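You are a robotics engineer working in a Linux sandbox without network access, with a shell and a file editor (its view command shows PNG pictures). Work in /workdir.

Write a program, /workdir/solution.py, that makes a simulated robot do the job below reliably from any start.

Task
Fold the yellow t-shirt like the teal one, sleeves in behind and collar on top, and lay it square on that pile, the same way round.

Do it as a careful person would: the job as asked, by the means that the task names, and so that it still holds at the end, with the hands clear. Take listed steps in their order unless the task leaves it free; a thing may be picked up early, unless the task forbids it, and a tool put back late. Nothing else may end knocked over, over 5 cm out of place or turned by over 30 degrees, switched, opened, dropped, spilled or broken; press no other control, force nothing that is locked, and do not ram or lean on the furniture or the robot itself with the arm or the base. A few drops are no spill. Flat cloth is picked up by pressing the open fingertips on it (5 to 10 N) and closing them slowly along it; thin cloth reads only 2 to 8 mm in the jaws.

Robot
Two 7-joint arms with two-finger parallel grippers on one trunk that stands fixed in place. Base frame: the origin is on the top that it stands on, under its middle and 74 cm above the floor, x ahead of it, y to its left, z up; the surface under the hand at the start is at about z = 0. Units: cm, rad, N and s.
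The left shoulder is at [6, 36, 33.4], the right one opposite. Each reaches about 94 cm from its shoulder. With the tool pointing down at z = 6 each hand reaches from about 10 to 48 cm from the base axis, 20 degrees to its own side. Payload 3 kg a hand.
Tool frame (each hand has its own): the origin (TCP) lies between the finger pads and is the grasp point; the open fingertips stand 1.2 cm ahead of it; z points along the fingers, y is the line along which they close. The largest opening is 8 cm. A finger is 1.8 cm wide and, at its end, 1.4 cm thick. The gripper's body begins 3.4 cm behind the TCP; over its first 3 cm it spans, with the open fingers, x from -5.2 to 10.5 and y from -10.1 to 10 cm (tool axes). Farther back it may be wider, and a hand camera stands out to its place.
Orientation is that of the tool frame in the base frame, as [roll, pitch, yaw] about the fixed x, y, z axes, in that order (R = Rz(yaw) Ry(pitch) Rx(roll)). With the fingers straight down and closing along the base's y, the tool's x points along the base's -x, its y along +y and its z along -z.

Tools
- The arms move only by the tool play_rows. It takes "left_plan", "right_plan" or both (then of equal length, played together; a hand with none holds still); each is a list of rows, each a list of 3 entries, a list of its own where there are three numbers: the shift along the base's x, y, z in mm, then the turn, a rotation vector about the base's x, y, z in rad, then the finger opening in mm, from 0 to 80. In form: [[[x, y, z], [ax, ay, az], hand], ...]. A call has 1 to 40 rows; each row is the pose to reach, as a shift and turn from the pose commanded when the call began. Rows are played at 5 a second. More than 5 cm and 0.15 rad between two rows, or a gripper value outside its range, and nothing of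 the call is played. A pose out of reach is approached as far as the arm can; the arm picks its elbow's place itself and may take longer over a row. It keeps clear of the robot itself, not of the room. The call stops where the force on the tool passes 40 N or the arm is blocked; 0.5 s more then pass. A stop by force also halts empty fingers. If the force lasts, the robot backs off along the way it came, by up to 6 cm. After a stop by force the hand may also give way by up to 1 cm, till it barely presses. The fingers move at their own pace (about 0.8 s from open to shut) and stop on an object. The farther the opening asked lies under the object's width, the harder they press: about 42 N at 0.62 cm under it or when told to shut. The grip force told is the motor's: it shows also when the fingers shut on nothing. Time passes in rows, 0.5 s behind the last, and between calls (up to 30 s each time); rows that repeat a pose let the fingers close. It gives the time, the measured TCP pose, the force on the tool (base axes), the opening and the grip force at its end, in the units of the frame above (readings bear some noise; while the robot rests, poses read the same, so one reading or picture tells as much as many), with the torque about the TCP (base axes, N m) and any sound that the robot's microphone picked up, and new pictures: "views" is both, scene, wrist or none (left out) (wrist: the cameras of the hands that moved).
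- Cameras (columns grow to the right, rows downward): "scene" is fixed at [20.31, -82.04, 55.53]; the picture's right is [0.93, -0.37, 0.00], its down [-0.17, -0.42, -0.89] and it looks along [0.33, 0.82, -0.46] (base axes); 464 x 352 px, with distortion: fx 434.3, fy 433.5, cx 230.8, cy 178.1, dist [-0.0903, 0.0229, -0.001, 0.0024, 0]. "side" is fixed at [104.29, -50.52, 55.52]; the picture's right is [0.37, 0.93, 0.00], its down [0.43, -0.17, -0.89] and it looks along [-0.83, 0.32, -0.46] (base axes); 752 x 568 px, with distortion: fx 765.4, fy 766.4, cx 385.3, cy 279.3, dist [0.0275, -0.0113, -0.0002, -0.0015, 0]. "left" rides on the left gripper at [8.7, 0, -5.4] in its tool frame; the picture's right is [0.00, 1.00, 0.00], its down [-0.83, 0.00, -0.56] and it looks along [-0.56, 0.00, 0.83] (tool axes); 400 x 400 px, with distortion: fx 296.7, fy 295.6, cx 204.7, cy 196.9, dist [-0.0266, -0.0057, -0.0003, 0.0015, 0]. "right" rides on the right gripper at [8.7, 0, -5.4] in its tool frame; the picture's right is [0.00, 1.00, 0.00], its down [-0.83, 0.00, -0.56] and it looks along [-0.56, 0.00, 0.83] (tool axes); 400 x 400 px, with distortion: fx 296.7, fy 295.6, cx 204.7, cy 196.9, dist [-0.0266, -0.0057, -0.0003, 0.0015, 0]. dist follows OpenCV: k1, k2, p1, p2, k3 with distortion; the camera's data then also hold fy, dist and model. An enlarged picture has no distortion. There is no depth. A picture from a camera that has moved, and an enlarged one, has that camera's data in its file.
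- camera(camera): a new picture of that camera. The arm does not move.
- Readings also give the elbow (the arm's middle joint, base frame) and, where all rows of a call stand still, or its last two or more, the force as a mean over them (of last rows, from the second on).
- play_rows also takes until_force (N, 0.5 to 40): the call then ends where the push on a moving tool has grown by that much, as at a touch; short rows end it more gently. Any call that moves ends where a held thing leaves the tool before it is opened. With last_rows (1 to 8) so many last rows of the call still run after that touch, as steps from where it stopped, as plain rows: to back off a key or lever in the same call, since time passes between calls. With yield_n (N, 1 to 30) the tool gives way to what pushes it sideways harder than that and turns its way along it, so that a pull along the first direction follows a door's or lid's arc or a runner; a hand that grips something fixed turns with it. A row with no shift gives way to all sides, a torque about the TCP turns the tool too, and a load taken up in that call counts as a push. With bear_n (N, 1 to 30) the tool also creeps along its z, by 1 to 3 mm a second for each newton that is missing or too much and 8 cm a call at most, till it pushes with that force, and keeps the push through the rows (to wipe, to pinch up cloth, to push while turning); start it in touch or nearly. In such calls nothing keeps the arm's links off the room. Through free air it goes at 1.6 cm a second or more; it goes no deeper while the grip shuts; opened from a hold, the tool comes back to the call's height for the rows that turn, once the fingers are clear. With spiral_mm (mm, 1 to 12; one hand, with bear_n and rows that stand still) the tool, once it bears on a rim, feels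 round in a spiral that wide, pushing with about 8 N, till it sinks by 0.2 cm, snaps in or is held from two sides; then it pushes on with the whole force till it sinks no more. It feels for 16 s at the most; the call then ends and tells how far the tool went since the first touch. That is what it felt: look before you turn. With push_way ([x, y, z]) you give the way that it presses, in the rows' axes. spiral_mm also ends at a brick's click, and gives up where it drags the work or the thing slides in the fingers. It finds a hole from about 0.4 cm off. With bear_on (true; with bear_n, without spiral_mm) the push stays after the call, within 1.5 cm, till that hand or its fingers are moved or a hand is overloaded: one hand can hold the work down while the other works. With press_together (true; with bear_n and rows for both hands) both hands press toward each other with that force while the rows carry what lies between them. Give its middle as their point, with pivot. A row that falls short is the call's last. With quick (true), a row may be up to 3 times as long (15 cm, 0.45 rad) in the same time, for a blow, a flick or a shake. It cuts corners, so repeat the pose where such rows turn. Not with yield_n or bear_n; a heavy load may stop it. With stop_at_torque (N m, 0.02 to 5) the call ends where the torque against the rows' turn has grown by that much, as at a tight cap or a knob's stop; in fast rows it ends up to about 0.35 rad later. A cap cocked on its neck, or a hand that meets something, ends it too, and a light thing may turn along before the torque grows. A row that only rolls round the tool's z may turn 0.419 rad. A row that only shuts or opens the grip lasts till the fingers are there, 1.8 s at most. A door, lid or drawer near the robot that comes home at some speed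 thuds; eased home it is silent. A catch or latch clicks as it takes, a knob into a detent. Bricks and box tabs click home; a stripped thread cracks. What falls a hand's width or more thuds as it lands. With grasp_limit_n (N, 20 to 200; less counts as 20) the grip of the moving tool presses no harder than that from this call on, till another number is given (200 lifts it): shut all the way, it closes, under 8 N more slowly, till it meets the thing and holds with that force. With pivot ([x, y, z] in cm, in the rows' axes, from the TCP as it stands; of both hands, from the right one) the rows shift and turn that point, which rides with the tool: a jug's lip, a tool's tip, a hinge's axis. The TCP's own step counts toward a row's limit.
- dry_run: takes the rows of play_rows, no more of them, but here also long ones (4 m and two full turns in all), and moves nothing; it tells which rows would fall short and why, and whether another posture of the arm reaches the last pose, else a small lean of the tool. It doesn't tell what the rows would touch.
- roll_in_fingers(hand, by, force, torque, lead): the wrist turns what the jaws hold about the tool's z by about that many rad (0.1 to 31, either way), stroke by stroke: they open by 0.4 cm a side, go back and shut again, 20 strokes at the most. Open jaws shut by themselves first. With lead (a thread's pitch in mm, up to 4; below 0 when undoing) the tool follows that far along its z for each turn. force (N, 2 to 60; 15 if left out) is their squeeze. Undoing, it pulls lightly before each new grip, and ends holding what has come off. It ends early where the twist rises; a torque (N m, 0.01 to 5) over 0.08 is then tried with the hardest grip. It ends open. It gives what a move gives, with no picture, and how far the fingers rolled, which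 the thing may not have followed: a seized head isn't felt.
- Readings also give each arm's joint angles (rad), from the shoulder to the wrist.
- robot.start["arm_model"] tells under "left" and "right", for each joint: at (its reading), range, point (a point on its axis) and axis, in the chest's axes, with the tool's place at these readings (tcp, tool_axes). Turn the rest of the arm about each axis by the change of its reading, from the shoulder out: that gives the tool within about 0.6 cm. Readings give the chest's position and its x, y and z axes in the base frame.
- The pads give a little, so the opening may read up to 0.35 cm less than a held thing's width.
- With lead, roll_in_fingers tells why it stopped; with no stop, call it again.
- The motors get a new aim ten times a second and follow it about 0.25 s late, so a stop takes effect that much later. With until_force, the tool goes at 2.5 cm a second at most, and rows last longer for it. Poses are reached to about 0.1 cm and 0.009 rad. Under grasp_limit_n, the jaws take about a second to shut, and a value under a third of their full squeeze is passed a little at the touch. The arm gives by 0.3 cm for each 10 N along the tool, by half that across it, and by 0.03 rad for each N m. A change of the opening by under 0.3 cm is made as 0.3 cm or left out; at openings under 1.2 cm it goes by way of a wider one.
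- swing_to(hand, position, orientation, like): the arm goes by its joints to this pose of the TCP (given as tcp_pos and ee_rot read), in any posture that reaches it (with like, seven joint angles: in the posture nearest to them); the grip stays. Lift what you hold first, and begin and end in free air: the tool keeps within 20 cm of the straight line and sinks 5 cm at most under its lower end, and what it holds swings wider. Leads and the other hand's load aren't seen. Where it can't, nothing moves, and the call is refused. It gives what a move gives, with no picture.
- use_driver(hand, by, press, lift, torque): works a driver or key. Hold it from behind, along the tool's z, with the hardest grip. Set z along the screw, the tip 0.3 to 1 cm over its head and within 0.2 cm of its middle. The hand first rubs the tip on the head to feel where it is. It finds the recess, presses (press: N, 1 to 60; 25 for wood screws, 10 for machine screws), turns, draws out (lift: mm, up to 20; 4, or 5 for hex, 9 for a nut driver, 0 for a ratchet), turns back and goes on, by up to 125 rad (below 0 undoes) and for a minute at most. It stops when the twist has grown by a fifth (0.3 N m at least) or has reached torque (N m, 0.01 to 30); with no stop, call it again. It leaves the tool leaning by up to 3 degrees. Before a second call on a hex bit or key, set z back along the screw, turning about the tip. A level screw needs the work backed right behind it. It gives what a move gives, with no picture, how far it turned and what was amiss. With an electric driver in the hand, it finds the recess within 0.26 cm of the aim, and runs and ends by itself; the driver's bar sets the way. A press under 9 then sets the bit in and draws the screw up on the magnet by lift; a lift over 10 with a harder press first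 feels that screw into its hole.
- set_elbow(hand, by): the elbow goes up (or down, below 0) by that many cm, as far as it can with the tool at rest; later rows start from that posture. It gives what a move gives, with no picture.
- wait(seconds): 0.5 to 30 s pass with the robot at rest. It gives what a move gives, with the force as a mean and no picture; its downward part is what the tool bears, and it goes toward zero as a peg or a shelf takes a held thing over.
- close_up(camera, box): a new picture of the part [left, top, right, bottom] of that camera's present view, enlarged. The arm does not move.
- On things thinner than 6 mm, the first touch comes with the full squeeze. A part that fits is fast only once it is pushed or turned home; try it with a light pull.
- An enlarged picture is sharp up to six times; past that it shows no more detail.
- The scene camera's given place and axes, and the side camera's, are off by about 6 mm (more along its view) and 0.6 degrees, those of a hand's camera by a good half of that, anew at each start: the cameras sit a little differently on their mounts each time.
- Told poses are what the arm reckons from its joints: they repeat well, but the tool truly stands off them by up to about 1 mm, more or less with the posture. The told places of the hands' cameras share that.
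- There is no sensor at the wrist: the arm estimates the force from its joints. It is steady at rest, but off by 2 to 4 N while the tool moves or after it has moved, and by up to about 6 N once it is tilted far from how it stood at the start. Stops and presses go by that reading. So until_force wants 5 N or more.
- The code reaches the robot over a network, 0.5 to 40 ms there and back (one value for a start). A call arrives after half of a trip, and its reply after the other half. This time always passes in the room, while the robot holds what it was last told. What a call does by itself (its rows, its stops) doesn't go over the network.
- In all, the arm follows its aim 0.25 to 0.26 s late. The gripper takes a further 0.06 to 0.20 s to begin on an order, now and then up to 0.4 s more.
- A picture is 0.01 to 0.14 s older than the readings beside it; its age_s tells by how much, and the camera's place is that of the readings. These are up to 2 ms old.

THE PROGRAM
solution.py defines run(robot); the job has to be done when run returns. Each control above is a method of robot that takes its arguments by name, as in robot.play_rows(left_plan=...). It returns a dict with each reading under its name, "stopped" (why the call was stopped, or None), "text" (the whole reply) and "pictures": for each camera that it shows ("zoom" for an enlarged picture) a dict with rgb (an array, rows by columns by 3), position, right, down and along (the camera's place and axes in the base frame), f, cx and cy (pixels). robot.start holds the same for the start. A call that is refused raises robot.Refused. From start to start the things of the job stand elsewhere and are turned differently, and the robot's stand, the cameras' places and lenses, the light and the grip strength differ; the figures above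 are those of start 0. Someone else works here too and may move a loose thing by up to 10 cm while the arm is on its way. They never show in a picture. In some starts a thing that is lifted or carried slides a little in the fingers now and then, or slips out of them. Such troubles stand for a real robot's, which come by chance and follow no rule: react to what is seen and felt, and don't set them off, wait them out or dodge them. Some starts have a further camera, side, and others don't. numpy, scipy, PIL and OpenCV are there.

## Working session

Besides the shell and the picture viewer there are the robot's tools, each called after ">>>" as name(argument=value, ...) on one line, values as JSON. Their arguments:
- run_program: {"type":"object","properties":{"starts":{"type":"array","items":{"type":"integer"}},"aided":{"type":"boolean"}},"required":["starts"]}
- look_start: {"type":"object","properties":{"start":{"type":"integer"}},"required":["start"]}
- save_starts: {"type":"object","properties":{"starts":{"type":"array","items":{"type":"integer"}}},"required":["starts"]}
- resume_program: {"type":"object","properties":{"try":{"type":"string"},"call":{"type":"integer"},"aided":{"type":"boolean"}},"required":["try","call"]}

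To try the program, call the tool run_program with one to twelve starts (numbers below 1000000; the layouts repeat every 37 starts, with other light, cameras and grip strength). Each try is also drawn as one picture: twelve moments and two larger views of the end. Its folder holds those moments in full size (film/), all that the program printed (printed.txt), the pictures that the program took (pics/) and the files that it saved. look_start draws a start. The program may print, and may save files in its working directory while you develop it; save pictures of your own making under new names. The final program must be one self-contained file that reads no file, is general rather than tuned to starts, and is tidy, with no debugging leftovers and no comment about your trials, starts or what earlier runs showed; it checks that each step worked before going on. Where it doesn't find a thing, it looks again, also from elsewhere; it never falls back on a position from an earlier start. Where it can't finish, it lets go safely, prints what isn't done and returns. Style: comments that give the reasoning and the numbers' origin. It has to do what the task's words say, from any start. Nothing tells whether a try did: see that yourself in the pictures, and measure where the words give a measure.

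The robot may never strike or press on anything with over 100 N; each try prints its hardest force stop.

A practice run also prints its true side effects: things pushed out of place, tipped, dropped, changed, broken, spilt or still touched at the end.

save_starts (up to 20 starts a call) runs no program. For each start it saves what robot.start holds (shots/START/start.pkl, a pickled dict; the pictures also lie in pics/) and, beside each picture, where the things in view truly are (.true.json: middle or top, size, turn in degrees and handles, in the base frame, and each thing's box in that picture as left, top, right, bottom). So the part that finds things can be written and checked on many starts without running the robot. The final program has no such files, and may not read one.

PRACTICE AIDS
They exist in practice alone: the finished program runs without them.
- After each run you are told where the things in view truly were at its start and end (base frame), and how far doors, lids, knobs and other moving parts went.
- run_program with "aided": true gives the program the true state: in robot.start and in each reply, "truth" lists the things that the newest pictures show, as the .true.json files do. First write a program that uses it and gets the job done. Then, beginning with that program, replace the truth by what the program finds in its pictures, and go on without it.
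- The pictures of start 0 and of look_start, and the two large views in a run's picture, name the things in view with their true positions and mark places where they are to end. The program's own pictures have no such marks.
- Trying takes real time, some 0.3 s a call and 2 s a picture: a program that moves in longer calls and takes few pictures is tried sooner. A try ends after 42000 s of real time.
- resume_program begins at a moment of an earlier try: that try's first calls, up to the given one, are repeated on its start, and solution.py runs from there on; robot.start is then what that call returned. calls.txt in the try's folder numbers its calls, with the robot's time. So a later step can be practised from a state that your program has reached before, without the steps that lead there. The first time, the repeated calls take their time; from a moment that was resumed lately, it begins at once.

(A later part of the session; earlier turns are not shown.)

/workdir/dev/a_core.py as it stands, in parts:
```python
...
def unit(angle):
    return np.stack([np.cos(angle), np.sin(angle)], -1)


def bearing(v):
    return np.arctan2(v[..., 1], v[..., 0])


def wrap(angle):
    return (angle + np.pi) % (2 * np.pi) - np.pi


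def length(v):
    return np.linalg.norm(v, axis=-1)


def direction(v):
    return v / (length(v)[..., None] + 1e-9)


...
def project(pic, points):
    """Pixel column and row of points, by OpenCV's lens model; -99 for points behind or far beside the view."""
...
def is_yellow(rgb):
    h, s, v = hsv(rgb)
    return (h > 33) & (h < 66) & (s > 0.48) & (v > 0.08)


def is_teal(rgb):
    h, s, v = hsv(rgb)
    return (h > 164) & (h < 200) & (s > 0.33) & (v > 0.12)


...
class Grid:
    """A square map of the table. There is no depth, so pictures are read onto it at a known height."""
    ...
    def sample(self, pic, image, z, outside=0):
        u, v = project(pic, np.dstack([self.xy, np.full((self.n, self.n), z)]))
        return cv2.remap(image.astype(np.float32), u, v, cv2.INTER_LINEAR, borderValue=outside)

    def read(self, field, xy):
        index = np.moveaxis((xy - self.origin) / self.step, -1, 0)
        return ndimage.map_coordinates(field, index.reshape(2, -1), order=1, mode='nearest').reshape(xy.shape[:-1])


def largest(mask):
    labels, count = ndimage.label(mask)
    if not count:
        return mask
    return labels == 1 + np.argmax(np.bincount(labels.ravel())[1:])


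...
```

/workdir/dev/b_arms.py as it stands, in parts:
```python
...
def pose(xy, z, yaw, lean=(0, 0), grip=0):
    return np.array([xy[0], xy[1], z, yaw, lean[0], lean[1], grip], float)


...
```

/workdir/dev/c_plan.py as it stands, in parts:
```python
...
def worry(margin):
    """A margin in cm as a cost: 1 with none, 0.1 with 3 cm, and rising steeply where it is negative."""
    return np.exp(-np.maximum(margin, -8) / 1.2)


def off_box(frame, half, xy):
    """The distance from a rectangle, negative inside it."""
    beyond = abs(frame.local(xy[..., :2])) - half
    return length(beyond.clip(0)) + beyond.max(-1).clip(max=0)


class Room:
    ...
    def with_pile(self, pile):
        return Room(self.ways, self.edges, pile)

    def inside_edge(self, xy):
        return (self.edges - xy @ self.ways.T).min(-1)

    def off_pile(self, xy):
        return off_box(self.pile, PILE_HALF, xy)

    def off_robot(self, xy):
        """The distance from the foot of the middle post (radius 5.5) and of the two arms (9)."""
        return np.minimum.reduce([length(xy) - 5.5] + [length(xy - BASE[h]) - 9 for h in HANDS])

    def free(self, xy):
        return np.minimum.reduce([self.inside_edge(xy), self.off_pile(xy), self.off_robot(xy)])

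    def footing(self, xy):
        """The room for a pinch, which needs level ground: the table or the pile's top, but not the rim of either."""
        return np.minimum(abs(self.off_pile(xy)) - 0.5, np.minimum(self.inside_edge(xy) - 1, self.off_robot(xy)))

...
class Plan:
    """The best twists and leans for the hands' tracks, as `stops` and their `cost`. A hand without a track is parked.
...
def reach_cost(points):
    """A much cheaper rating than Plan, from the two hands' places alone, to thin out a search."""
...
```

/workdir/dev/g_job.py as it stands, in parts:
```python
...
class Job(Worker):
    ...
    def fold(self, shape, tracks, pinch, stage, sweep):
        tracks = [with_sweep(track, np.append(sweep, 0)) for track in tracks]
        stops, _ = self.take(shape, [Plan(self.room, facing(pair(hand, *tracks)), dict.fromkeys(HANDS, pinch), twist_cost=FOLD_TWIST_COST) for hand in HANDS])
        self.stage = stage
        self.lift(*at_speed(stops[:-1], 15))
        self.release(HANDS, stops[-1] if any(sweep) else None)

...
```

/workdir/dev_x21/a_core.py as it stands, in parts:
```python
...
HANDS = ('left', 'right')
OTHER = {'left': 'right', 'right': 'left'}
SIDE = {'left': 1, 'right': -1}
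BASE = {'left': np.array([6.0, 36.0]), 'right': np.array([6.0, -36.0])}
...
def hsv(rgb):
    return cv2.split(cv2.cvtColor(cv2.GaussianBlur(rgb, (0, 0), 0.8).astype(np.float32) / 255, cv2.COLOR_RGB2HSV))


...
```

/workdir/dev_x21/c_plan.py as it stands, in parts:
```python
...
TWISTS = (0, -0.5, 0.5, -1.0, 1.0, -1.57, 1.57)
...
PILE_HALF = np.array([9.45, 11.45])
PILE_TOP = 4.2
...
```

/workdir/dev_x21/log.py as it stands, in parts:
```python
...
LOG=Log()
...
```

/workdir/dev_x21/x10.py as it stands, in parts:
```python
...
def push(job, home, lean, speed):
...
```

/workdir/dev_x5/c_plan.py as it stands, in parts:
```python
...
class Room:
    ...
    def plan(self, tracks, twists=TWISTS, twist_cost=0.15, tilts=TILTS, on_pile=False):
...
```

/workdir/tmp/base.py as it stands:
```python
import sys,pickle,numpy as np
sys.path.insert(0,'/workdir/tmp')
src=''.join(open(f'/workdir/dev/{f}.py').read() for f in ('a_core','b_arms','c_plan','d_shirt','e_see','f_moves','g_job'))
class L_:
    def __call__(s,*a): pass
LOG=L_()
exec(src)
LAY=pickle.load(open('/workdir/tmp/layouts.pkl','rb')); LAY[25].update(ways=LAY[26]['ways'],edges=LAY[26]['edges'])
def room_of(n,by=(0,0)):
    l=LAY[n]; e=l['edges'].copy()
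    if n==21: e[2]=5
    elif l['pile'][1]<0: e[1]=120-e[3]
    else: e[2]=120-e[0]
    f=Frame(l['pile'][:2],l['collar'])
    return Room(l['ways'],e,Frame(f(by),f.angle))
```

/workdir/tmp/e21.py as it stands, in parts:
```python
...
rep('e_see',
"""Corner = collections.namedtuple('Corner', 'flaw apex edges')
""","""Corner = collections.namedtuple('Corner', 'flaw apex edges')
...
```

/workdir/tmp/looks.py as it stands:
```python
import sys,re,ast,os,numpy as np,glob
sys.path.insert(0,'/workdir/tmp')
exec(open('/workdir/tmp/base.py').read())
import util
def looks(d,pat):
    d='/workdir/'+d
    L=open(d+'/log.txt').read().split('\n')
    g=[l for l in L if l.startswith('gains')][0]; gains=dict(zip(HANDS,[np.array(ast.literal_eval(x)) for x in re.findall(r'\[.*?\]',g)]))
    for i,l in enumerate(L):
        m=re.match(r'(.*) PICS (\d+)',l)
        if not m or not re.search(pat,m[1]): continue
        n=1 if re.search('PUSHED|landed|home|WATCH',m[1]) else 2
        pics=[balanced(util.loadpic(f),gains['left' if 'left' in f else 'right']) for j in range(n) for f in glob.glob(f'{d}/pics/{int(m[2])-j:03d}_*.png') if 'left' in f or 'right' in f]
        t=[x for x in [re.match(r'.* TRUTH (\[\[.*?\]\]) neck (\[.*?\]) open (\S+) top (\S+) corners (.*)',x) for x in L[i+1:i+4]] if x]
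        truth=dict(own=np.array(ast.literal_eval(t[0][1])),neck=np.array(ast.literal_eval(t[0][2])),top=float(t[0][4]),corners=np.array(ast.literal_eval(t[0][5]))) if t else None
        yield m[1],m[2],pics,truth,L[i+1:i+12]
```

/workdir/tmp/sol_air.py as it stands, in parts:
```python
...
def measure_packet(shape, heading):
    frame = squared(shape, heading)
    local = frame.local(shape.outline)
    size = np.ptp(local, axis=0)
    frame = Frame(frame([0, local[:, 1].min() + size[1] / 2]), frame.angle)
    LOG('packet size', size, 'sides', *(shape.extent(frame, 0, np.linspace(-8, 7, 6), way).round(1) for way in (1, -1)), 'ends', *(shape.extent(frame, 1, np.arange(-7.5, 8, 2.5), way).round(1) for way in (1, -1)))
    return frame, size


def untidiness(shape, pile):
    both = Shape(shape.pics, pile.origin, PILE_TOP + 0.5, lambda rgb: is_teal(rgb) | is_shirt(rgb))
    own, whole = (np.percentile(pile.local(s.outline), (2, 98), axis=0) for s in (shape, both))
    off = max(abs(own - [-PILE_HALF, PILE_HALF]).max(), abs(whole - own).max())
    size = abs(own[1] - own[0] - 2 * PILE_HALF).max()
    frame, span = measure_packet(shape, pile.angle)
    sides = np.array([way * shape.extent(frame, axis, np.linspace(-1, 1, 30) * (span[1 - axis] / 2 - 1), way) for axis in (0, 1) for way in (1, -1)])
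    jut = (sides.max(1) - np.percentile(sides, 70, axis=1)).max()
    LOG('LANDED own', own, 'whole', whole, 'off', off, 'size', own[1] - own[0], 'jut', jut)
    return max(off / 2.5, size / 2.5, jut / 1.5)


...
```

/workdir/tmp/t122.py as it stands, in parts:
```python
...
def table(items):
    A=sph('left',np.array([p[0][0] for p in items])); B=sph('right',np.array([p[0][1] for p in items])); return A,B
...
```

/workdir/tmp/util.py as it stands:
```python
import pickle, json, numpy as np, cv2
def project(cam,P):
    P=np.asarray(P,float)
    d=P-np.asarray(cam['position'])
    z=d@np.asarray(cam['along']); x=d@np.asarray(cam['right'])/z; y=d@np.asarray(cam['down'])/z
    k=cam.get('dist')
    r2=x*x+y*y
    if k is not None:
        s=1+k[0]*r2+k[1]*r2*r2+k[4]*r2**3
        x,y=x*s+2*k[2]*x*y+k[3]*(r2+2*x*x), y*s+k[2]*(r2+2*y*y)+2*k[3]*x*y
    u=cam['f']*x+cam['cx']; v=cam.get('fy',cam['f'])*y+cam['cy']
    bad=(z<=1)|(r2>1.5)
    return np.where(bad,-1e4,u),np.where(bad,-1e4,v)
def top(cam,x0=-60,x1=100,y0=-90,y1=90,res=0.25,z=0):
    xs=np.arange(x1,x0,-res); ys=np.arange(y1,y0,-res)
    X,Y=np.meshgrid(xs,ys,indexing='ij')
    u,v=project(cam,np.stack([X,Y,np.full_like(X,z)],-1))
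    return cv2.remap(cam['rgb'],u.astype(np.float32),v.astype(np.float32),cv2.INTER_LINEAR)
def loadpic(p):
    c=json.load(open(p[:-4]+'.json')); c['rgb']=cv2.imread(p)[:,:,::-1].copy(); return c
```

```bash
cd /workdir && cat > dev/d_shirt.py <<'E'


# ---------------------------------------------------------------------------------------------------------------------
# The shirt, the tracks that lay it, and where on the table to do so
#
# The shirt's frame has its origin at the top of the collar, y pointing out of the neck and x towards one sleeve.
# ---------------------------------------------------------------------------------------------------------------------

# One half of the shirt's outline as it lies flat: collar, shoulder, cuff, armpit, hem.
HALF_OUTLINE = np.array([(0, -1.3), (3, -1.1), (4.3, -0.7), (5.15, -0.15), (6.3, -1), (13.8, -4), (19.5, -7.2),
                         (25.1, -11.4), (19.9, -19.1), (16.3, -18), (16.3, -43), (0, -43)])
# The fold line's x at the hem and at the shoulder. Twice 8.9, with the roll of the folds, is the pile's width; the
# strip tapers by 1 cm a side so that its hem end stays hidden when it is folded in half.
FOLDS = (7.9, 8.9)
# Places to pinch, about a finger's width inside the edge. Cloth bends 1.2 to 1.4 cm beside the fingers, so the pinches
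# for a fold stand that far beyond its line.
SHOULDER = np.array([FOLDS[1] + 1.2, -3.8])
HEM_FOLD = np.array([FOLDS[0] + 1.4, -41.6])
CUFF = np.array([23.2, -11.7])
HEM_CORNER = np.array([15.0, -41.7])
PACKET_GRIP = np.array([FOLDS[1] - 0.8, -20])
CHORD = SHOULDER[1] - HEM_FOLD[1]
# A pinch gathers some cloth, so the hands draw apart by this much to keep an edge, or a folded edge, taut.
STRETCH = 0.7
SPREAD = 0.6
# A twisted hand also twists the cloth's edge. That does little harm in opening, but it stays in a fold.
FOLD_TWIST_COST = 0.9
CARRY_TWIST_COST = 1.1
# The half fold and the landing decide how neat the result is, so their costs count double.
CARE = 2
# A pile this near to where it is wanted is not worth a push.
NEAR_ENOUGH = 5.5


def fold_line(y):
    return np.interp(y, (-43, -4), FOLDS)


class Frame:
    """A frame on the table with its y along `angle`; sign -1 mirrors it. Calling it gives points in the base frame."""

    def __init__(self, origin, angle, sign=1):
        self.origin, self.angle, self.sign = np.asarray(origin, float), angle, sign
        self.axes = np.array([sign * unit(angle - np.pi / 2), unit(angle)])

    def __call__(self, points):
        points = np.array(points, float)
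        points[..., :2] = self.origin + points[..., :2] @ self.axes
        return points

    def local(self, xy):
        return (xy - self.origin) @ self.axes.T


def patch(xs, ys):
    return np.array([(x, y) for x in xs for y in ys], float)


def mirrored(half):
    return np.vstack([half, half[::-1] * [-1, 1]])


def along_edges(polygon, step=0.5):
    walked = np.r_[0, np.cumsum(length(np.diff(polygon, axis=0)))]
    return np.stack([np.interp(np.linspace(0, walked[-1], int(walked[-1] / step) + 2), walked, c) for c in polygon.T], -1)


# The outline of a folded shirt about its middle, with the collar towards +y.
PILE_OUTLINE = along_edges(mirrored(np.array([(0, 10.3), (3, 10.5), (5, 11.1), (6.6, 9.9), (8.7, 9.1), (9.2, 8), (9, -2),
                                              (8.7, -9), (7.7, -10.7), (0, -11.4)])))


def pair(hand, a, b):
    """Tracks by hand: a for this hand, b for the other."""
    return dict(zip((hand, OTHER[hand]), np.broadcast_arrays(np.asarray(a, float), np.asarray(b, float))))


def either_way(a, b):
    return [(0, pair(hand, a, b)) for hand in HANDS]


def on_table(points):
    return np.c_[points, [1.5] * len(points)][:, None]


def placed(frame, tracks):
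    return {h: frame(track) for h, track in tracks.items()}


def facing(tracks):
    """Add the yaws: the hands face each other, so that the held edge runs flat out of one pinch into the other."""
    return {h: np.c_[tracks[h], bearing(tracks[OTHER[h]] - tracks[h])] for h in HANDS}


def swept(tracks):
    """Points that the cloth between the hands passes over."""
    ends = along_edges(np.hstack([track[:, :2] for track in tracks.values()]), 7)
    return np.linspace(ends[:, :2], ends[:, 2:], 7).reshape(-1, 2)


def trail(end, way, hang, drag):
    """The track that lays cloth `hang` long, moving along `way` to `end`.

    It starts with the cloth 5 cm clear and comes down at about 45 degrees, which pays the cloth out as fast as it
    lands. It goes `drag` further than that needs, so that the table's friction draws out what has landed.
    """
    rows = np.array([(hang + drag, hang + 5), ((hang + drag) / 2 - 1.5, hang / 2 + 1), (5, 6.5), (0, 2.7)])
    return np.c_[end - rows[:, :1] * way, rows[:, 1]]


def side_tracks(drag, chord=CHORD):
    """Lay the shirt by one side's fold line, from which its far cuff hangs 35 cm.

    The pinched points end up on the back, inside the fold: `aim` allows for that, and for the strip's taper.
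    """
    aim = Frame((-0.8, 1.5), np.pi / 2 - 0.07)
    return [aim(trail(SHOULDER - [0, down], (1, 0), 35, drag)) for down in (0, chord)]


def with_sweep(track, by):
    return np.vstack([track, track[-1] + by])


def end_tracks(kind, half, drag):
    """Lay the shirt by its shoulders or its hem. The opening fingers sweep on past the hem, to brush its corners out."""
    if kind == 'shoulders':
        return [trail((x, -4.6), (0, 1), 39, drag) for x in (half, -half)]
    return [with_sweep(trail((x, HEM_CORNER[1]), (0, -1), 42, drag), (0, -3.5, -0.5)) for x in (half, -half)]


def arc(start, end, z, end_z):
    """The track that folds a flap over. It is flatter than a half circle, so that it does not lift the fold."""
    start, end = np.asarray(start, float), np.asarray(end, float)
    radius = max(length(end - start) / 2, 2)
    return np.array([(*(start + t * (end - start)), z + t * (end_z - z) + up * radius)
                     for t, up in ((0, 0), (0.17, 0.55), (0.5, 0.85), (0.83, 0.52), (1, 0))])


def carried(grips, tracks):
    """The tracks with the way to them put in front: the pinch, then four stops that rise first and then travel.

    The line between the hands turns at a fixed length, by the way round that does not cross the arms.
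    """
    t = np.array([0.08, 0.35, 0.7, 1])
    start, end = np.array([grips[h] for h in HANDS]), np.array([tracks[h][0] for h in HANDS])
    across = [(left - right)[:2] for left, right in (start, end)]
    turns = [np.pi / 2 + wrap(bearing(d) - np.pi / 2) for d in across]
    half = min(length(start[0] - start[1]), length(across[1])) / 2 * unit(turns[0] + t * (turns[1] - turns[0]))
    middle = (np.outer(1 - t, start.mean(0)) + np.outer(t, end.mean(0)))[:, :2]
    z = np.maximum(end[0, 2] * np.array([0.42, 0.8, 1, 1]), start[:, 2].max())
    return {h: np.vstack([grips[h], np.c_[middle + SIDE[h] * half, z], tracks[h]]) for h in HANDS}


def corner_hand(room):
    """The hand for the packet's +x corner, which lands on the pile's -x side."""
    return 'right' if room.pile.axes[0, 1] > 0 else 'left'


def landing(room, xs=(-PACKET_GRIP[0], PACKET_GRIP[0]), hang=20):
    """The tracks that lay the packet on the pile, collar end first, dragging it 8 cm to draw its top layer smooth.

    The hands stop 1.35 cm early, as the held fold rolls on when it is let go; the aim is turned by 0.03 rad against
    the way in which the packet settles.
    """
    drag = 8
    rows = np.array([(hang + drag + 1, hang + 5), (hang + drag, hang - 0.5), (8.5, hang / 2 + 1.5), (2.5, 6), (0, 2.7)])
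    rows += [1.35 - hang / 2, PILE_TOP]
    aim = Frame(room.pile.origin, room.pile.angle - 0.03)
    return pair(corner_hand(room), *(aim(np.c_[[x] * len(rows), rows]) for x in xs))


# Ways to hold a hand against the pile's side, as low as the fingertips can go without touching the table. The first
# three lean ahead, which keeps the gripper's body off a packet on top. Open fingers push at two points and keep the
# pile straight; shut ones can also lean sideways, which holds the wrist off the arm's own column.
Stance = collections.namedtuple('Stance', 'twist ahead sideways z opening')
PUSH_STANCES = [Stance(0, 0.45, 0, 1.75, 80), Stance(0, 0.45, 0.28, 2.05, 0), Stance(0, 0.45, -0.28, 2.05, 0),
                Stance(0, 0, 0, 2.3, 80), Stance(np.pi, 0, 0, 2.3, 80), Stance(np.pi, 0.25, 0, 1.9, 80)]


def push_plans(room, goal, loaded):
    """Plans that slide the pile to a goal by the side that faces away from it, with the finger's face (0.7 cm) on it."""
    by = room.pile.local(goal.origin)
    outward = -np.sign(by) * (abs(by) == abs(by).max())
    across = outward[::-1] * [-1, 1]
    bare, plans = room.with_pile(Frame((999, 0), 0)), []
    for hand, stance in itertools.product(HANDS, PUSH_STANCES[:3] if loaded else PUSH_STANCES):
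        if max(length(frame.origin - BASE[hand]) for frame in (room.pile, goal)) > 85:
            continue
        lean = (stance.sideways * across - stance.ahead * outward) @ goal.axes
        # Places along the side, with their costs. A single point of contact has to aim through the pile's middle, or
        # it turns the pile; it leaves that line only as a last resort, to get further from the column.
        if stance.opening:
            asides = dict.fromkeys((0, -2.5, 2.5) if outward[0] else (0,), 0)
        else:
            way = np.sign(stance.sideways)
            asides = {way + np.clip(-20 * direction(by) @ across, -5, 5): 0.5, -1.5 * way: 16.5}
        for aside, cost in asides.items():
            face = outward * (PILE_HALF + 0.7) + aside * across
            points = [room.pile(face + 2.3 * outward), *np.linspace(room.pile(face), goal(face), 4)]
            track = [pose(point, stance.z, bearing(outward @ goal.axes), lean, stance.opening) for point in points]
            plans.append(Plan(bare, {hand: track}, [hand], cost + 0.1 * abs(aside) + 0.5 * stance.ahead,
                              twists=(stance.twist,), twist_cost=0, leans=[(0, 0)]))
    return plans


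def push_cost(room, goal, loaded=False):
    """Capped, because the arm model is more cautious near the column than the robot is."""
    distance = length(goal.origin - room.pile.origin)
    return min([plan.cost for plan in push_plans(room, goal, loaded)] + [3.5]) + 0.02 * distance if distance > 1 else 0


def way_of(pile, goal):
    return np.linspace(pile(PILE_OUTLINE[::6]), goal(PILE_OUTLINE[::6]), 20).reshape(-1, 2)


def way_is_clear(room, goal):
    """Whether the pile can slide there, overhanging the table by 3 cm at most and keeping off the robot's feet."""
    way = way_of(room.pile, goal)
    least_gap = min(1, room.off_robot(room.pile(PILE_OUTLINE)).min() - 1.5)
    return room.inside_edge(way).min() > -3 and room.off_robot(way).min() > least_gap


def waiting_rooms(room):
    """The room as it is, then with the pile slid as far to either side as it can easily be pushed there and back."""
    yield room
    for way in (-1, 1):
        for x in range(48, 5, -3):
            goal = Frame(room.pile([way * x, 0]), room.pile.angle)
            if way_is_clear(room, goal) and push_cost(room, goal) + push_cost(room.with_pile(goal), room.pile) < 0.6 + 0.035 * x:
                yield room.with_pile(goal)
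                break


def find_docks(room, home):
    """Places for the pile, with their costs, where both hands can land the packet and one push takes the pile home."""
    docks = []
    for by in [(x, 0) for x in range(-36, 19, 3)] + [(0, y) for y in range(9, 36, 3)]:
        there = room.with_pile(Frame(home(by), home.angle))
        if way_is_clear(room, there.pile):
            cost = CARE * Plan(there, facing(landing(there)), (), twist_cost=0.5).cost
            pushes = push_cost(room, there.pile) + push_cost(there, home, loaded=True) if cost < 6 else 9
            docks.append((cost + pushes, there.pile))
    least = min(cost for cost, _ in docks)
    LOG('docks', [(round(float(cost), 1), home.local(there.origin).round().tolist()) for cost, there in sorted(docks, key=lambda dock: dock[0])[:4]])
    return [(cost - least, dock) for cost, dock in docks if cost < least + 3]


def docking_costs(room, packet):
    """The docks' costs for a packet's outline: the pile must pass it, and leave room for the fingers beside it."""
    costs = []
    for cost, dock in room.docks:
        middle, half = Frame((room.pile.origin + dock.origin) / 2, dock.angle), abs(dock.local(room.pile.origin)) / 2
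        costs.append(cost + worry(off_box(middle, PILE_HALF + half, packet).min(-1) - 1.5)
                     + worry(off_box(dock, PILE_HALF, packet).min(-1) - 3.5))
    return np.array(costs)


def best_dock(room, packet, grips, count=2):
    """The cost and place of the best of the `count` cheapest docks, with the whole carry rated."""
    costs, rated = docking_costs(room, packet), []
    for k in np.argsort(costs)[:count]:
        dock = room.docks[k][1]
        there = room.with_pile(dock) if length(dock.origin - room.pile.origin) > NEAR_ENOUGH else room
        carry = Plan(there, facing(carried(grips, landing(there))), twists=TWISTS[:3], twist_cost=CARRY_TWIST_COST)
        rated.append((costs[k] + CARE * carry.cost, there.pile))
    return min(rated, key=lambda dock: dock[0])


# A way to lay the shirt, in its own frame. `bare` are points of the laid shirt that need bare table, `pinches` those to
# be pinched next, and `loose` those that may droop over an edge. `later` lists the steps that follow, each as
# alternatives of (cost, tracks). Less drag needs less room but smooths less, which `cost` reflects.
Lay = collections.namedtuple('Lay', 'tracks bare pinches loose later cost drag sign packet', defaults=((), 0, 0, 1, ()))
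# A lay at a place on the table; `cost` leaves out the arms' cost of the lay itself, `total` includes it.
Site = collections.namedtuple('Site', 'total cost frame lay')


def cone_lays(hand):
    """Lower the shirt by one tip while drawing it 33 cm on, so that its lowest tip lies flat for the other hand."""
    held = (0, 37, 22)
    tracks = pair(hand, [(0, 4, 51), held, held], [(0, -12, 75), (0, -3, 1.5), (0, 6, 1.5)])
    yield Lay(tracks, patch((-3, 3), (-3, 7)), np.array([(0.0, 2)]), patch((-6, 6), (15, 30)))


def onward(room, kind, grips, share=1.0):
    """A later step that takes the shirt by two grips for a lay of this kind, with the hands either way round."""
    costs = {hand: least_cost(room, kind, [hand]) for hand in HANDS}
    return [(share * min(costs[hand] - min(costs.values()), 8), pair(hand, *on_table(grips))) for hand in HANDS]


def wide_lays(hand, room):
    """Lay the shirt by a cuff (in this hand) and the far hem corner, some 46 cm apart; it hangs 32 cm from that line.

    It lands doubled along the line, with either its shoulders or its hem corners showing. Where the table is narrow,
    the lay may stop `short` and leave the held edge folded back.
    """
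    for drag, short, sign in itertools.product((4, 9, 14), (0, 8), (1, -1)):
        rows = np.array([(0, short - 32 - drag, 37), (0, short - 15 - drag / 2, 18),
                         (0, min(short - 4, -1), 6 + max(short - 3, 0)), (0, 0, 2.6)])
        shoulders = np.array([(20.4, short - 12.9), (1.6, short - 27.8)])
        hem = np.array([(15, short - 29.5), (-14, short - 29)])
        top = np.array([(17, -21), (10, -27), (-13, -30), (-14, -21), (-8, -12), (8, -12)]) + [0, short]
        yield Lay(pair(hand, rows + [23, 0, 0], rows - [23, 0, 0]), np.array([(-23.0, 0), (-17, -6), (17, -6)]),
                  np.vstack([shoulders, hem]), top, [onward(room, 'shoulders', shoulders[::way], 0.5) for way in (1, -1)],
                  0.06 * (14 - drag) + 0.07 * short, drag, sign)


def side_lays(hand, room):
    """Lay the shirt by a fold line, this hand at the shoulder. Both folds and the packet's pinch follow on that spot."""
    far = np.array([CUFF, HEM_CORNER, SHOULDER]) * [-1, 1]
    flap = pair(hand, *(arc(p, (-2 * fold_line(p[1]) - p[0], p[1]), 1.5, 3)[::2] for p in far[:2]))
    half = either_way(*(arc((x, -41.9), (x, -6), 1.5, 4)[[0, 2, 3, 4]] for x in (FOLDS[0] - 0.6, 0.6 - FOLDS[0])))
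    packet = along_edges(mirrored(np.array([(0, 0), (9.5, 0), (9.5, -22.5), (0, -22.5)])), 7)
    for drag, sign in itertools.product((4, 9, 14), (1, -1)):
        corners = pair(corner_hand(room), *on_table([PACKET_GRIP * [sign, 1], PACKET_GRIP * [-sign, 1]]))
        yield Lay(pair(hand, *side_tracks(drag)), patch((-9, 0, 9), np.linspace(-43, 0, 9)), far,
                  patch([-16.3], np.linspace(-43, -5, 6)), [[(0, flap)], half, [(0, corners)]],
                  0.06 * (14 - drag), drag, sign, packet)


def end_lays(hand, room, kind):
    """Lay the shirt face up by its shoulders or hem, so that the hands can go on to a good site for the side lay."""
    side_sites = {(h, site.frame.sign): site for h in HANDS for site in sites(room, 'side', h)[::-1]}
    grips = np.array([SHOULDER, HEM_FOLD])
    least = min(site.total for site in side_sites.values())
    later = [[(site.total - least, pair(h, *on_table(grips) * [-sign, 1, 1])) for (h, sign), site in side_sites.items()]]
    if kind == 'shoulders':
        later.append(onward(room, 'hem', [HEM_CORNER, HEM_CORNER * [-1, 1]]))
    half, top = (12, -8) if kind == 'shoulders' else (15, -2)
    for drag, cost in ((3, 1.2), (7, 0.4), (11, 0)):
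        yield Lay(pair(hand, *end_tracks(kind, half, drag)), patch((-8, 0, 8), np.linspace(-38, top, 7)),
                  mirrored(np.array([SHOULDER, HALF_OUTLINE[10]])),
                  mirrored(np.array([(16.3, -30), (18, -18), (18, -6), (5, 0)])), later, cost, drag)


def rough_sites(room, lay, angle, spots):
    """A few of the best places for a lay at one angle, rated by the ground under it and by reach_cost."""
    turned = Frame((0, 0), angle, lay.sign)
    if direction(turned(lay.tracks['left'][-1] - lay.tracks['right'][-1])[:2])[1] < -0.45:  # The arms would cross.
        return []
    origins = spots - turned(lay.bare.mean(0))
    cost = lay.cost + worry(room.free(origins[:, None] + turned(lay.bare)).min(1) - 0.5)
    origins, cost = np.c_[origins, 0 * cost][cost < 5, None], cost[cost < 5]
    if not len(cost):
        return []

    def at(points):
        return origins[..., :2] + turned(points)

    def reach(tracks):
        return reach_cost({h: origins + turned(track) for h, track in tracks.items()}).max(1) / 2

    cost += (worry(room.footing(at(lay.pinches)) - 1.5).clip(max=3) + 0.6 * (room.off_pile(at(lay.pinches)) < 0)).sum(1)
    cost += 1.5 * (1 - np.clip(room.free(at(lay.loose)) / 4 + 0.5, 0, 1)).mean(1)
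    cost += worry(room.off_robot(at(swept(lay.tracks))).min(1) - 1)
    ends = at([track[-1, :2] for track in lay.tracks.values()])
    cost += worry(room.inside_edge(ends).min(1) / 2 + 1.5) + worry(room.off_pile(ends).min(1) - 3).clip(max=1.5)
    total = cost + reach(lay.tracks) + sum(np.min([extra + reach(tracks) for extra, tracks in step], 0) for step in lay.later)
    if len(lay.packet):  # For the half fold, two grippers have to fit side by side at the strip's hem.
        hem = at(patch((-FOLDS[0], FOLDS[0]), [-43]))
        cramped = worry(np.minimum(room.off_robot(hem), room.off_pile(hem) + 3).min(1) / 2 - 4.5).clip(max=3)
        cost, total = cost + cramped, total + cramped + docking_costs(room, at(lay.packet)).min(0)
    return [Site(total[i], cost[i], Frame(origins[i, 0, :2], angle, lay.sign), lay) for i in np.argsort(total)[:5:2]]


def rated_site(room, site):
    """The site rated anew with the full arm model, for the lay and for the steps that follow it."""
    _, cost, frame, lay = site

    def arms(tracks, pinching=HANDS):
        twist_cost = FOLD_TWIST_COST if pinching and len(lay.packet) else 0.15
        return Plan(room, facing(placed(frame, tracks)), pinching, twists=TWISTS[:3], twist_cost=twist_cost).cost

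    later = [min(extra + arms(tracks) for extra, tracks in step) for step in lay.later]
    if len(lay.packet):
        grips = {h: track[0] for h, track in placed(frame, lay.later[-1][0][1]).items()}
        later = [later[0], CARE * later[1], best_dock(room, frame(lay.packet), grips)[0]]
    cost += sum(later)
    return Site(cost + arms(lay.tracks, ()), cost, frame, lay)


def sites(room, kind, hand):
    """Sites for a kind of lay, best first, out of every 2 cm and 10 degrees. They are kept till the pile has moved."""
    if length(room.pile.origin - room.pile_for_sites.origin) > 4:
        room.sites, room.pile_for_sites = {}, room.pile
    if (kind, hand) not in room.sites:
        lays = dict(cone=cone_lays(hand), wide=wide_lays(hand, room), side=side_lays(hand, room)).get(kind, end_lays(hand, room, kind))
        spots = patch(np.arange(8, 66, 2.0), np.arange(-44, 45, 2.0))  # All that both hands can reach.
        spots = spots[room.free(spots) > 1]
        found = [site for lay in lays for degrees in range(0, 360, 10) for site in rough_sites(room, lay, np.radians(degrees), spots)]
        found = sorted(found, key=lambda site: site.total)[:dict(cone=10, side=50).get(kind, 20)]
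        room.sites[kind, hand] = sorted((rated_site(room, site) for site in found), key=lambda site: site.total)
        LOG('sites', kind, hand, [round(float(s.total), 1) for s in room.sites[kind, hand][:3]])
    return room.sites[kind, hand]


def least_cost(room, kind, hands=HANDS):
    return min([site.total for hand in hands for site in sites(room, kind, hand)] + [20])
E
cat > dev/e_see.py <<'E'


# ---------------------------------------------------------------------------------------------------------------------
# Seeing the shirt and the pile
# ---------------------------------------------------------------------------------------------------------------------

OUTLINE = along_edges(mirrored(HALF_OUTLINE), 0.6)
# Parts of the outline to match: one side with the collar, that side's top edge from collar to cuff, the collar alone.
FLAT_SIDE = OUTLINE[OUTLINE[:, 0] > -5.8]
TOP_EDGE = FLAT_SIDE[(FLAT_SIDE[:, 1] > -8) | (FLAT_SIDE[:, 0] > 19)]
COLLAR = OUTLINE[(abs(OUTLINE[:, 0]) < 8.3) & (OUTLINE[:, 1] > -5)]
# The seam under the collar, which dips this low only on the shirt's front.
NECKLINE = along_edges(np.array([(-2, -6.8), (0, -7.2), (2, -6.8), (3.7, -5.7), (5, -4)]), 0.3)
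# `edges` are the two directions from the apex along the cloth. A flaw is a misfit in cm; a flat hem corner has about 0.3.
Corner = collections.namedtuple('Corner', 'flaw apex edges')
CLEAN_CORNER = 0.8


def is_print(rgb, saturation=0.3):
    """The red and green print on the chest. Only a high saturation tells its green from the table's."""
    h, s, v = hsv(rgb)
    return ((h < 20) | (h > 345) | ((h > 74) & (h < 150))) & (s > saturation) & (v > 0.1)


def is_shirt(rgb):
    return is_yellow(rgb) | is_print(rgb, 0.55)


def unhidden(pic):
    """The pixels that the hand's own open fingers, in the picture's lower corners, do not cover."""
    v, u = np.indices(pic['rgb'].shape[:2])
    return ((v - pic['cy']) / pic['f'] < 0.24) | (abs(u - pic['cx']) / pic['f'] < 0.3)


def signed_distance(mask):
    return np.where(mask, ndimage.distance_transform_edt(mask) - 0.5, 0.5 - ndimage.distance_transform_edt(~mask))


class Shape:
    """A garment's footprint near `centre`, from pictures read at height z (a number, or a function of the place).

    `depth` maps the distance inside its outline, `printed` is the area of print that shows. The map's 0.25 cm cells
    are about one pixel wide.
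    """

    def __init__(self, pics, centre, z, test=is_shirt):
        self.grid = grid = Grid(centre, 45, 0.25)
        self.pics, self.z = pics, z(grid.xy) if callable(z) else np.full((grid.n, grid.n), z)
        depths = []
        for pic in pics:
            vote = grid.sample(pic, np.where(test(pic['rgb']), 1, -1) * unhidden(pic), self.z)
            seen = abs(vote) > 1e-3
            if (vote > 0).any():  # Unseen cells copy the nearest seen one, so that the picture's rim is no edge.
                nearest = ndimage.distance_transform_edt(~seen, return_distances=False, return_indices=True)
                blob = ndimage.binary_fill_holes(ndimage.binary_opening(vote[tuple(nearest)] > 0, iterations=2))
                depths.append(np.where(ndimage.binary_closing(seen), signed_distance(blob) * grid.step, np.nan))
        # Two views are averaged as far as the cameras' errors explain their difference (0.8 cm). More than that is
        # raised cloth, which a slanting view throws outward, so the smaller outline is the truer.
        low, high = (how.reduce(depths + [np.full_like(self.z, np.nan)]) for how in (np.fmin, np.fmax))
        both = np.nan_to_num(low + np.minimum(high - low, 0.8) / 2, nan=-1)
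        self.mask = ndimage.binary_fill_holes(largest(ndimage.gaussian_filter(both, 1) > 0))
        self.points = grid.xy[self.mask]
        self.area = len(self.points) * grid.step ** 2
        self.depth = signed_distance(self.mask) * grid.step
        on_print = sum(grid.sample(p, is_print(p['rgb']), self.z) for p in pics) > 0.5
        self.printed = ((self.depth > 2) & on_print).sum() * grid.step ** 2
        self.outline = np.zeros((0, 2))
        if self.area:  # Anticlockwise, a point every 0.25 cm.
            ring = max(cv2.findContours(self.mask.astype(np.uint8), cv2.RETR_EXTERNAL, cv2.CHAIN_APPROX_NONE)[0], key=len)
            ring = ndimage.gaussian_filter1d(grid.origin + grid.step * ring[:, 0, ::-1], 1.0, axis=0, mode='wrap')
            self.outline = along_edges(ring if cv2.contourArea(ring.astype(np.float32), True) > 0 else ring[::-1], 0.25)

    def inside(self, xy):
        return self.grid.read(self.depth, np.asarray(xy, float))

    def raised(self, xy):
        return np.concatenate([xy, self.grid.read(self.z, xy)[..., None]], -1)

    def extent(self, frame, axis, ats, way):
        """Where the cloth ends along one axis of a frame, going one way, at places on the other axis."""
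        local = frame.local(self.points)
        return np.array([way * (way * local[abs(local[:, 1 - axis] - at) < 0.4, axis]).max(initial=-99) for at in ats])

    def tip(self, near, way, reach, room, inset):
        """The place to pinch that lies farthest along `way`, within `reach` of a point; None if there is none."""
        points = self.grid.xy[(self.depth > inset) & (length(self.grid.xy - near) < reach)]
        points = points[room.footing(points) > 1]
        return points[np.argmax(points @ way)] if len(points) else None

    def change(self, pic, spot):
        """The share of the ground round a spot where a new picture, above the fingers, disagrees with this shape.

        Cloth that has come counts half, since raised cloth seen from close by also looks like that.
        """
        near = Grid(spot, 7, 0.5)
        above_fingers = (np.indices(pic['rgb'].shape[:2])[0] - pic['cy']) / pic['f'] < 0.22
        vote = near.sample(pic, np.where(is_shirt(pic['rgb']), 1, -1) * above_fingers, self.raised(near.xy)[..., 2])
        depth = self.inside(near.xy)
        gone, come = (((sign * depth > 1.5) & (sign * vote < -0.5)).mean() for sign in (1, -1))
        LOG('   still', gone, come)
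        return max(gone, come / 2)

    def lobes(self, room):
        """Six places to pinch that stand out farthest from the heap's core, as (how far, place, heading inward)."""
        core = self.depth > min(4.5, 0.8 * self.depth.max())
        beyond, nearest = ndimage.distance_transform_edt(~core, return_indices=True)
        beyond = beyond * self.grid.step * (self.depth > 1.1) * (room.footing(self.grid.xy) > 1.3)
        found = []
        for _ in range(6):
            index = np.unravel_index(beyond.argmax(), beyond.shape)
            spot = self.grid.xy[index]
            found.append((beyond[index], spot, bearing(self.grid.xy[tuple(nearest[:, index[0], index[1]])] - spot)))
            beyond[length(self.grid.xy - spot) < 6] = 0
        return found

    def corners(self):
        """Places where two straight edges meet at about a right angle, best first.

        The edges are taken from 1.5 to 11 cm off the corner, which is longer than a cuff; so these are mostly the hem's.
        """
        ring, found = self.outline, []
        arm = np.arange(6, 45)
        for i in range(len(ring)):
            lines = []
            for part in (ring[(i + arm) % len(ring)], ring[(i - arm) % len(ring)]):
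                middle = part.mean(0)
                spread, axes = np.linalg.eigh(np.cov((part - middle).T))
                lines.append((middle, axes[:, 1] * np.sign(axes[:, 1] @ (middle - ring[i])), np.sqrt(abs(spread[0]))))
            (p, u, rough_u), (q, v, rough_v) = lines
            angle = np.arccos(np.clip(u @ v, -1, 1))
            if not 0.95 < angle < 2.0 or self.inside(ring[i] + 3 * (u + v)) < 1:
                continue
            apex = p + u * np.linalg.solve(np.c_[u, -v], q - p)[0]
            found.append(Corner(rough_u + rough_v + 0.3 * length(apex - ring[i]) + 0.6 * abs(angle - 1.5), apex, (u, v)))
        best = []
        for corner in sorted(found, key=lambda c: c.flaw):
            if all(length(corner.apex - other.apex) > 6 for other in best):
                best.append(corner)
        return best


def clean(corners):
    return [corner for corner in corners if corner.flaw < CLEAN_CORNER]


def fit(shape, points, frame):
    """Move a frame till its points lie on the shape's outline. Gives the flaw and the frame.

    The flaw is the rms miss in cm, each capped at 1.2: a true match has 0.1 to 0.3, about the pixel size. An even
    offset of up to 0.7 cm is forgiven, since blur and the cloth's thickness swell an outline.
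    """
    def misses(p):
        depth = shape.inside(Frame(p[:2], p[2] / 20, frame.sign)(points))
        return depth - np.clip(np.median(depth), -0.7, 0.7)

    # The angle is scaled by a 20 cm lever, to be like the other two unknowns.
    found = optimize.least_squares(misses, [*frame.origin, 20 * frame.angle], loss='cauchy', f_scale=0.6, max_nfev=40)
    flaw = float(np.sqrt(np.mean(np.minimum(np.square(found.fun), 1.44))))
    return flaw, Frame(found.x[:2], found.x[2] / 20, frame.sign)


def find_pile(pics, near):
    """The flaw and frame of the teal shirt. Its sloping shoulders and the dip of its collar tell which way round it is."""
    shape = Shape(pics, near, PILE_TOP - 0.4, is_teal)
    if shape.area <= 300:  # The whole of it has about 390 square cm.
        return np.inf, None
    middle, _, degrees = cv2.minAreaRect(shape.outline.astype(np.float32))
    return min((fit(shape, PILE_OUTLINE, Frame(middle, np.radians(degrees + 90 * k))) for k in range(4)), key=lambda f: f[0])


def find_tops(shape):
    """(flaw, frame) wherever a collar, a shoulder and its sleeve lie flat, best first; +x points to that sleeve.

    Every stretch of the outline as long as that from collar to cuff (93 points) is tried. If only the collar fits
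    well, as when the sleeve is a little askew, the frame is the collar's.
    """
    ring, found = shape.outline, []
    cuff, collar = HALF_OUTLINE[7], HALF_OUTLINE[3]
    for sign in (1, -1):
        other = np.roll(ring, -93 * sign, 0)
        angles = np.pi / 2 + bearing(other - ring) - bearing((collar - cuff) * [sign, 1])
        frames = [Frame(p - Frame((0, 0), a, sign)((cuff + collar) / 2), a, sign)
                  for p, a in zip((ring + other)[::2] / 2, angles[::2])]
        rough = np.minimum(abs(shape.inside([f(TOP_EDGE) for f in frames])), 2.5).mean(1)
        minima = np.flatnonzero(rough == ndimage.minimum_filter1d(rough, 11, mode='wrap'))
        for i in minima[np.argsort(rough[minima])[:3]]:
            flaw, frame = fit(shape, TOP_EDGE, frames[i])
            collar_flaw, own = fit(shape, COLLAR, frame)
            if flaw < 0.37:
                found.append((flaw, frame))
            elif flaw < 0.56 and collar_flaw < 0.23 and length(own.origin - frame.origin) < 2:
                found.append((flaw, own))
    return sorted(found, key=lambda f: f[0])


def neckline_contrast(shape, frame):
    """How much darker than the cloth on both sides the front's neck seam is, along most of it (in log brightness)."""
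    normal = direction(np.gradient(NECKLINE, axis=0)) @ [[0, 1], [-1, 0]]
    shifts = patch(np.arange(-1.2, 1.3, 0.2), np.arange(-1, 1.1, 0.2))[:, None]
    best = 0
    for pic in shape.pics:
        light = np.log(cv2.GaussianBlur(pic['rgb'].astype(np.float32).sum(-1), (0, 0), 0.6) + 1)
        outer, seam, inner = (cv2.remap(light, *project(pic, shape.raised(frame(NECKLINE + shifts + d * normal))), cv2.INTER_LINEAR)
                              for d in (-0.55, 0, 0.55))
        dark = ndimage.uniform_filter1d(np.minimum(outer, inner) - seam, 5, axis=1)
        best = max(best, np.percentile(dark, 30, axis=1).max())
    return best


def face_up(shape, frame):
    """Whether the print shows or, as that may be covered, a neck seam that stands out of the grain."""
    return shape.printed > 1.5 or neckline_contrast(shape, frame) > 0.025


def hem_frame(corner, across, along):
    """The shirt's frame, if this is its +x hem corner and these edges are its hem and its side."""
    sign = np.sign(wrap(bearing(across) - bearing(along)))
    turned = Frame((0, 0), bearing(along + unit(bearing(across) - sign * np.pi / 2)), sign)
    return Frame(corner.apex - turned(HALF_OUTLINE[10]), turned.angle, sign)


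def find_flat_sides(shape, corners):
    """(flaw, the collar's frame, the hem's frame) for each hem corner that has the collar where it belongs.

    The side's own sleeve need not lie flat, as it will hang free. A collar that fits poorly must be right on its place.
    """
    for corner in corners:
        for across, along in itertools.permutations(corner.edges):
            hem = hem_frame(corner, across, along)
            fits = [fit(shape, COLLAR, Frame(hem([x, 0]), hem.angle, hem.sign)) for x in (-3, 0, 3)]
            for flaw, collar in sorted(fits, key=lambda f: f[0]):
                x, y = hem.local(collar.origin)
                LOG('   flat?', corner.apex, flaw, x, y, wrap(collar.angle - hem.angle)) if abs(x) < 8 and abs(y) < 8 else None
                turn = abs(wrap(collar.angle - hem.angle))
                if (flaw < 0.3 and -4 < x < 2.5 and abs(y) < 3 and turn < 0.3
                        or flaw < 0.47 and abs(x) < 1 and abs(y) < 1.5 and turn < 0.06):
                    yield flaw + 0.1 * abs(x), collar, hem
                    break


def squared(shape, heading):
    """A frame on the line midway between the sides of a strip or packet, pointing roughly along `heading`."""
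    middle, _, degrees = cv2.minAreaRect(shape.outline.astype(np.float32))
    frame = Frame(middle, min(np.radians(degrees + 90 * np.arange(4)), key=lambda a: abs(wrap(a - heading))))
    reach = np.ptp(frame.local(shape.outline)[:, 1]) / 2
    ys = np.linspace(2.5 - reach, reach - 5, 10)  # Clear of the round corners and the sloping shoulders.
    slope, shift = np.polyfit(ys, (shape.extent(frame, 0, ys, 1) + shape.extent(frame, 0, ys, -1)) / 2, 1)
    return Frame(frame([shift, 0]), frame.angle - np.arctan(slope))


def measure_packet(shape, heading):
    """A frame in the packet's middle, and its width and length."""
    frame = squared(shape, heading)
    local = frame.local(shape.outline)
    size = np.ptp(local, axis=0)
    frame = Frame(frame([0, local[:, 1].min() + size[1] / 2]), frame.angle)
    LOG('packet size', size, 'sides', *(shape.extent(frame, 0, np.linspace(-8, 7, 6), way).round(1) for way in (1, -1)), 'ends', *(shape.extent(frame, 1, np.arange(-7.5, 8, 2.5), way).round(1) for way in (1, -1)))
    return frame, size


def untidiness(shape, pile):
    """The landed packet's worst fault, as a share of what is allowed.

    The task allows 2.5 cm off the pile's edges and size, and 1.5 cm sticking out. "Square, with the collar in the
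    middle" is taken as: the collar's outline shows, within a sixth of the width of the middle and 16 degrees of
    straight, and the packet is turned by 9 degrees at most.
    """
    both = Shape(shape.pics, pile.origin, PILE_TOP + 0.5, lambda rgb: is_teal(rgb) | is_shirt(rgb))
    own, whole = (np.percentile(pile.local(s.outline), (2, 98), axis=0) for s in (shape, both))
    off = max(abs(own - [-PILE_HALF, PILE_HALF]).max(), abs(whole - own).max())
    size = abs(own[1] - own[0] - 2 * PILE_HALF).max()
    frame, span = measure_packet(shape, pile.angle)
    ats = np.outer(span[::-1] / 2 - 1, np.linspace(-1, 1, 30))
    sides = np.array([way * shape.extent(frame, axis, ats[axis], way) for axis in (0, 1) for way in (1, -1)])
    sides[2] -= np.interp(abs(ats[1]), *HALF_OUTLINE[:6].T)  # The collar's own outline is not sticking out.
    jut = (sides.max(1) - np.percentile(sides, 70, axis=1)).max()
    flaw, collar = min((fit(shape, COLLAR[abs(COLLAR[:, 0]) < 7], Frame(frame([x, span[1] / 2]), frame.angle))
                        for x in (-3, 0, 3)), key=lambda f: f[0])
    faults = [off / 2.5, size / 2.5, jut / 1.5, flaw / 0.45, abs(frame.local(collar.origin)[0]) / 3.2,
              abs(wrap(frame.angle - pile.angle)) / 0.16, abs(wrap(collar.angle - pile.angle)) / 0.28]
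    LOG('LANDED own', own, 'whole', whole, 'off', off, 'size', own[1] - own[0], 'jut', jut, 'faults', np.array(faults))
    return max(faults)
E
cat > tmp/t132.py <<'E'
exec(open('/workdir/tmp/looks.py').read())
for d in ('runs/032_start337','runs/032_start344','runs/032_start335','runs/032_start346'):
    for tag,n,pics,truth,after in looks(d,'LOOK strip'):
        p=pics[0]; h,s,v=hsv(p['rgb'])
        print(d,[round(float(np.median(h[t(p['rgb'])]))) if t(p['rgb']).sum()>50 else None for t in (is_yellow,is_table,is_teal)]); break
print(cv2.contourArea(PILE_OUTLINE.astype(np.float32)), cv2.contourArea(OUTLINE.astype(np.float32)))
E
python tmp/t132.py
```

```text
runs/032_start337 [50, 122, 165]
runs/032_start344 [52, 120, 174]
runs/032_start335 [48, 120, 177]
runs/032_start346 [48, 122, 175]
379.4725678270775 1476.7586090323396
```

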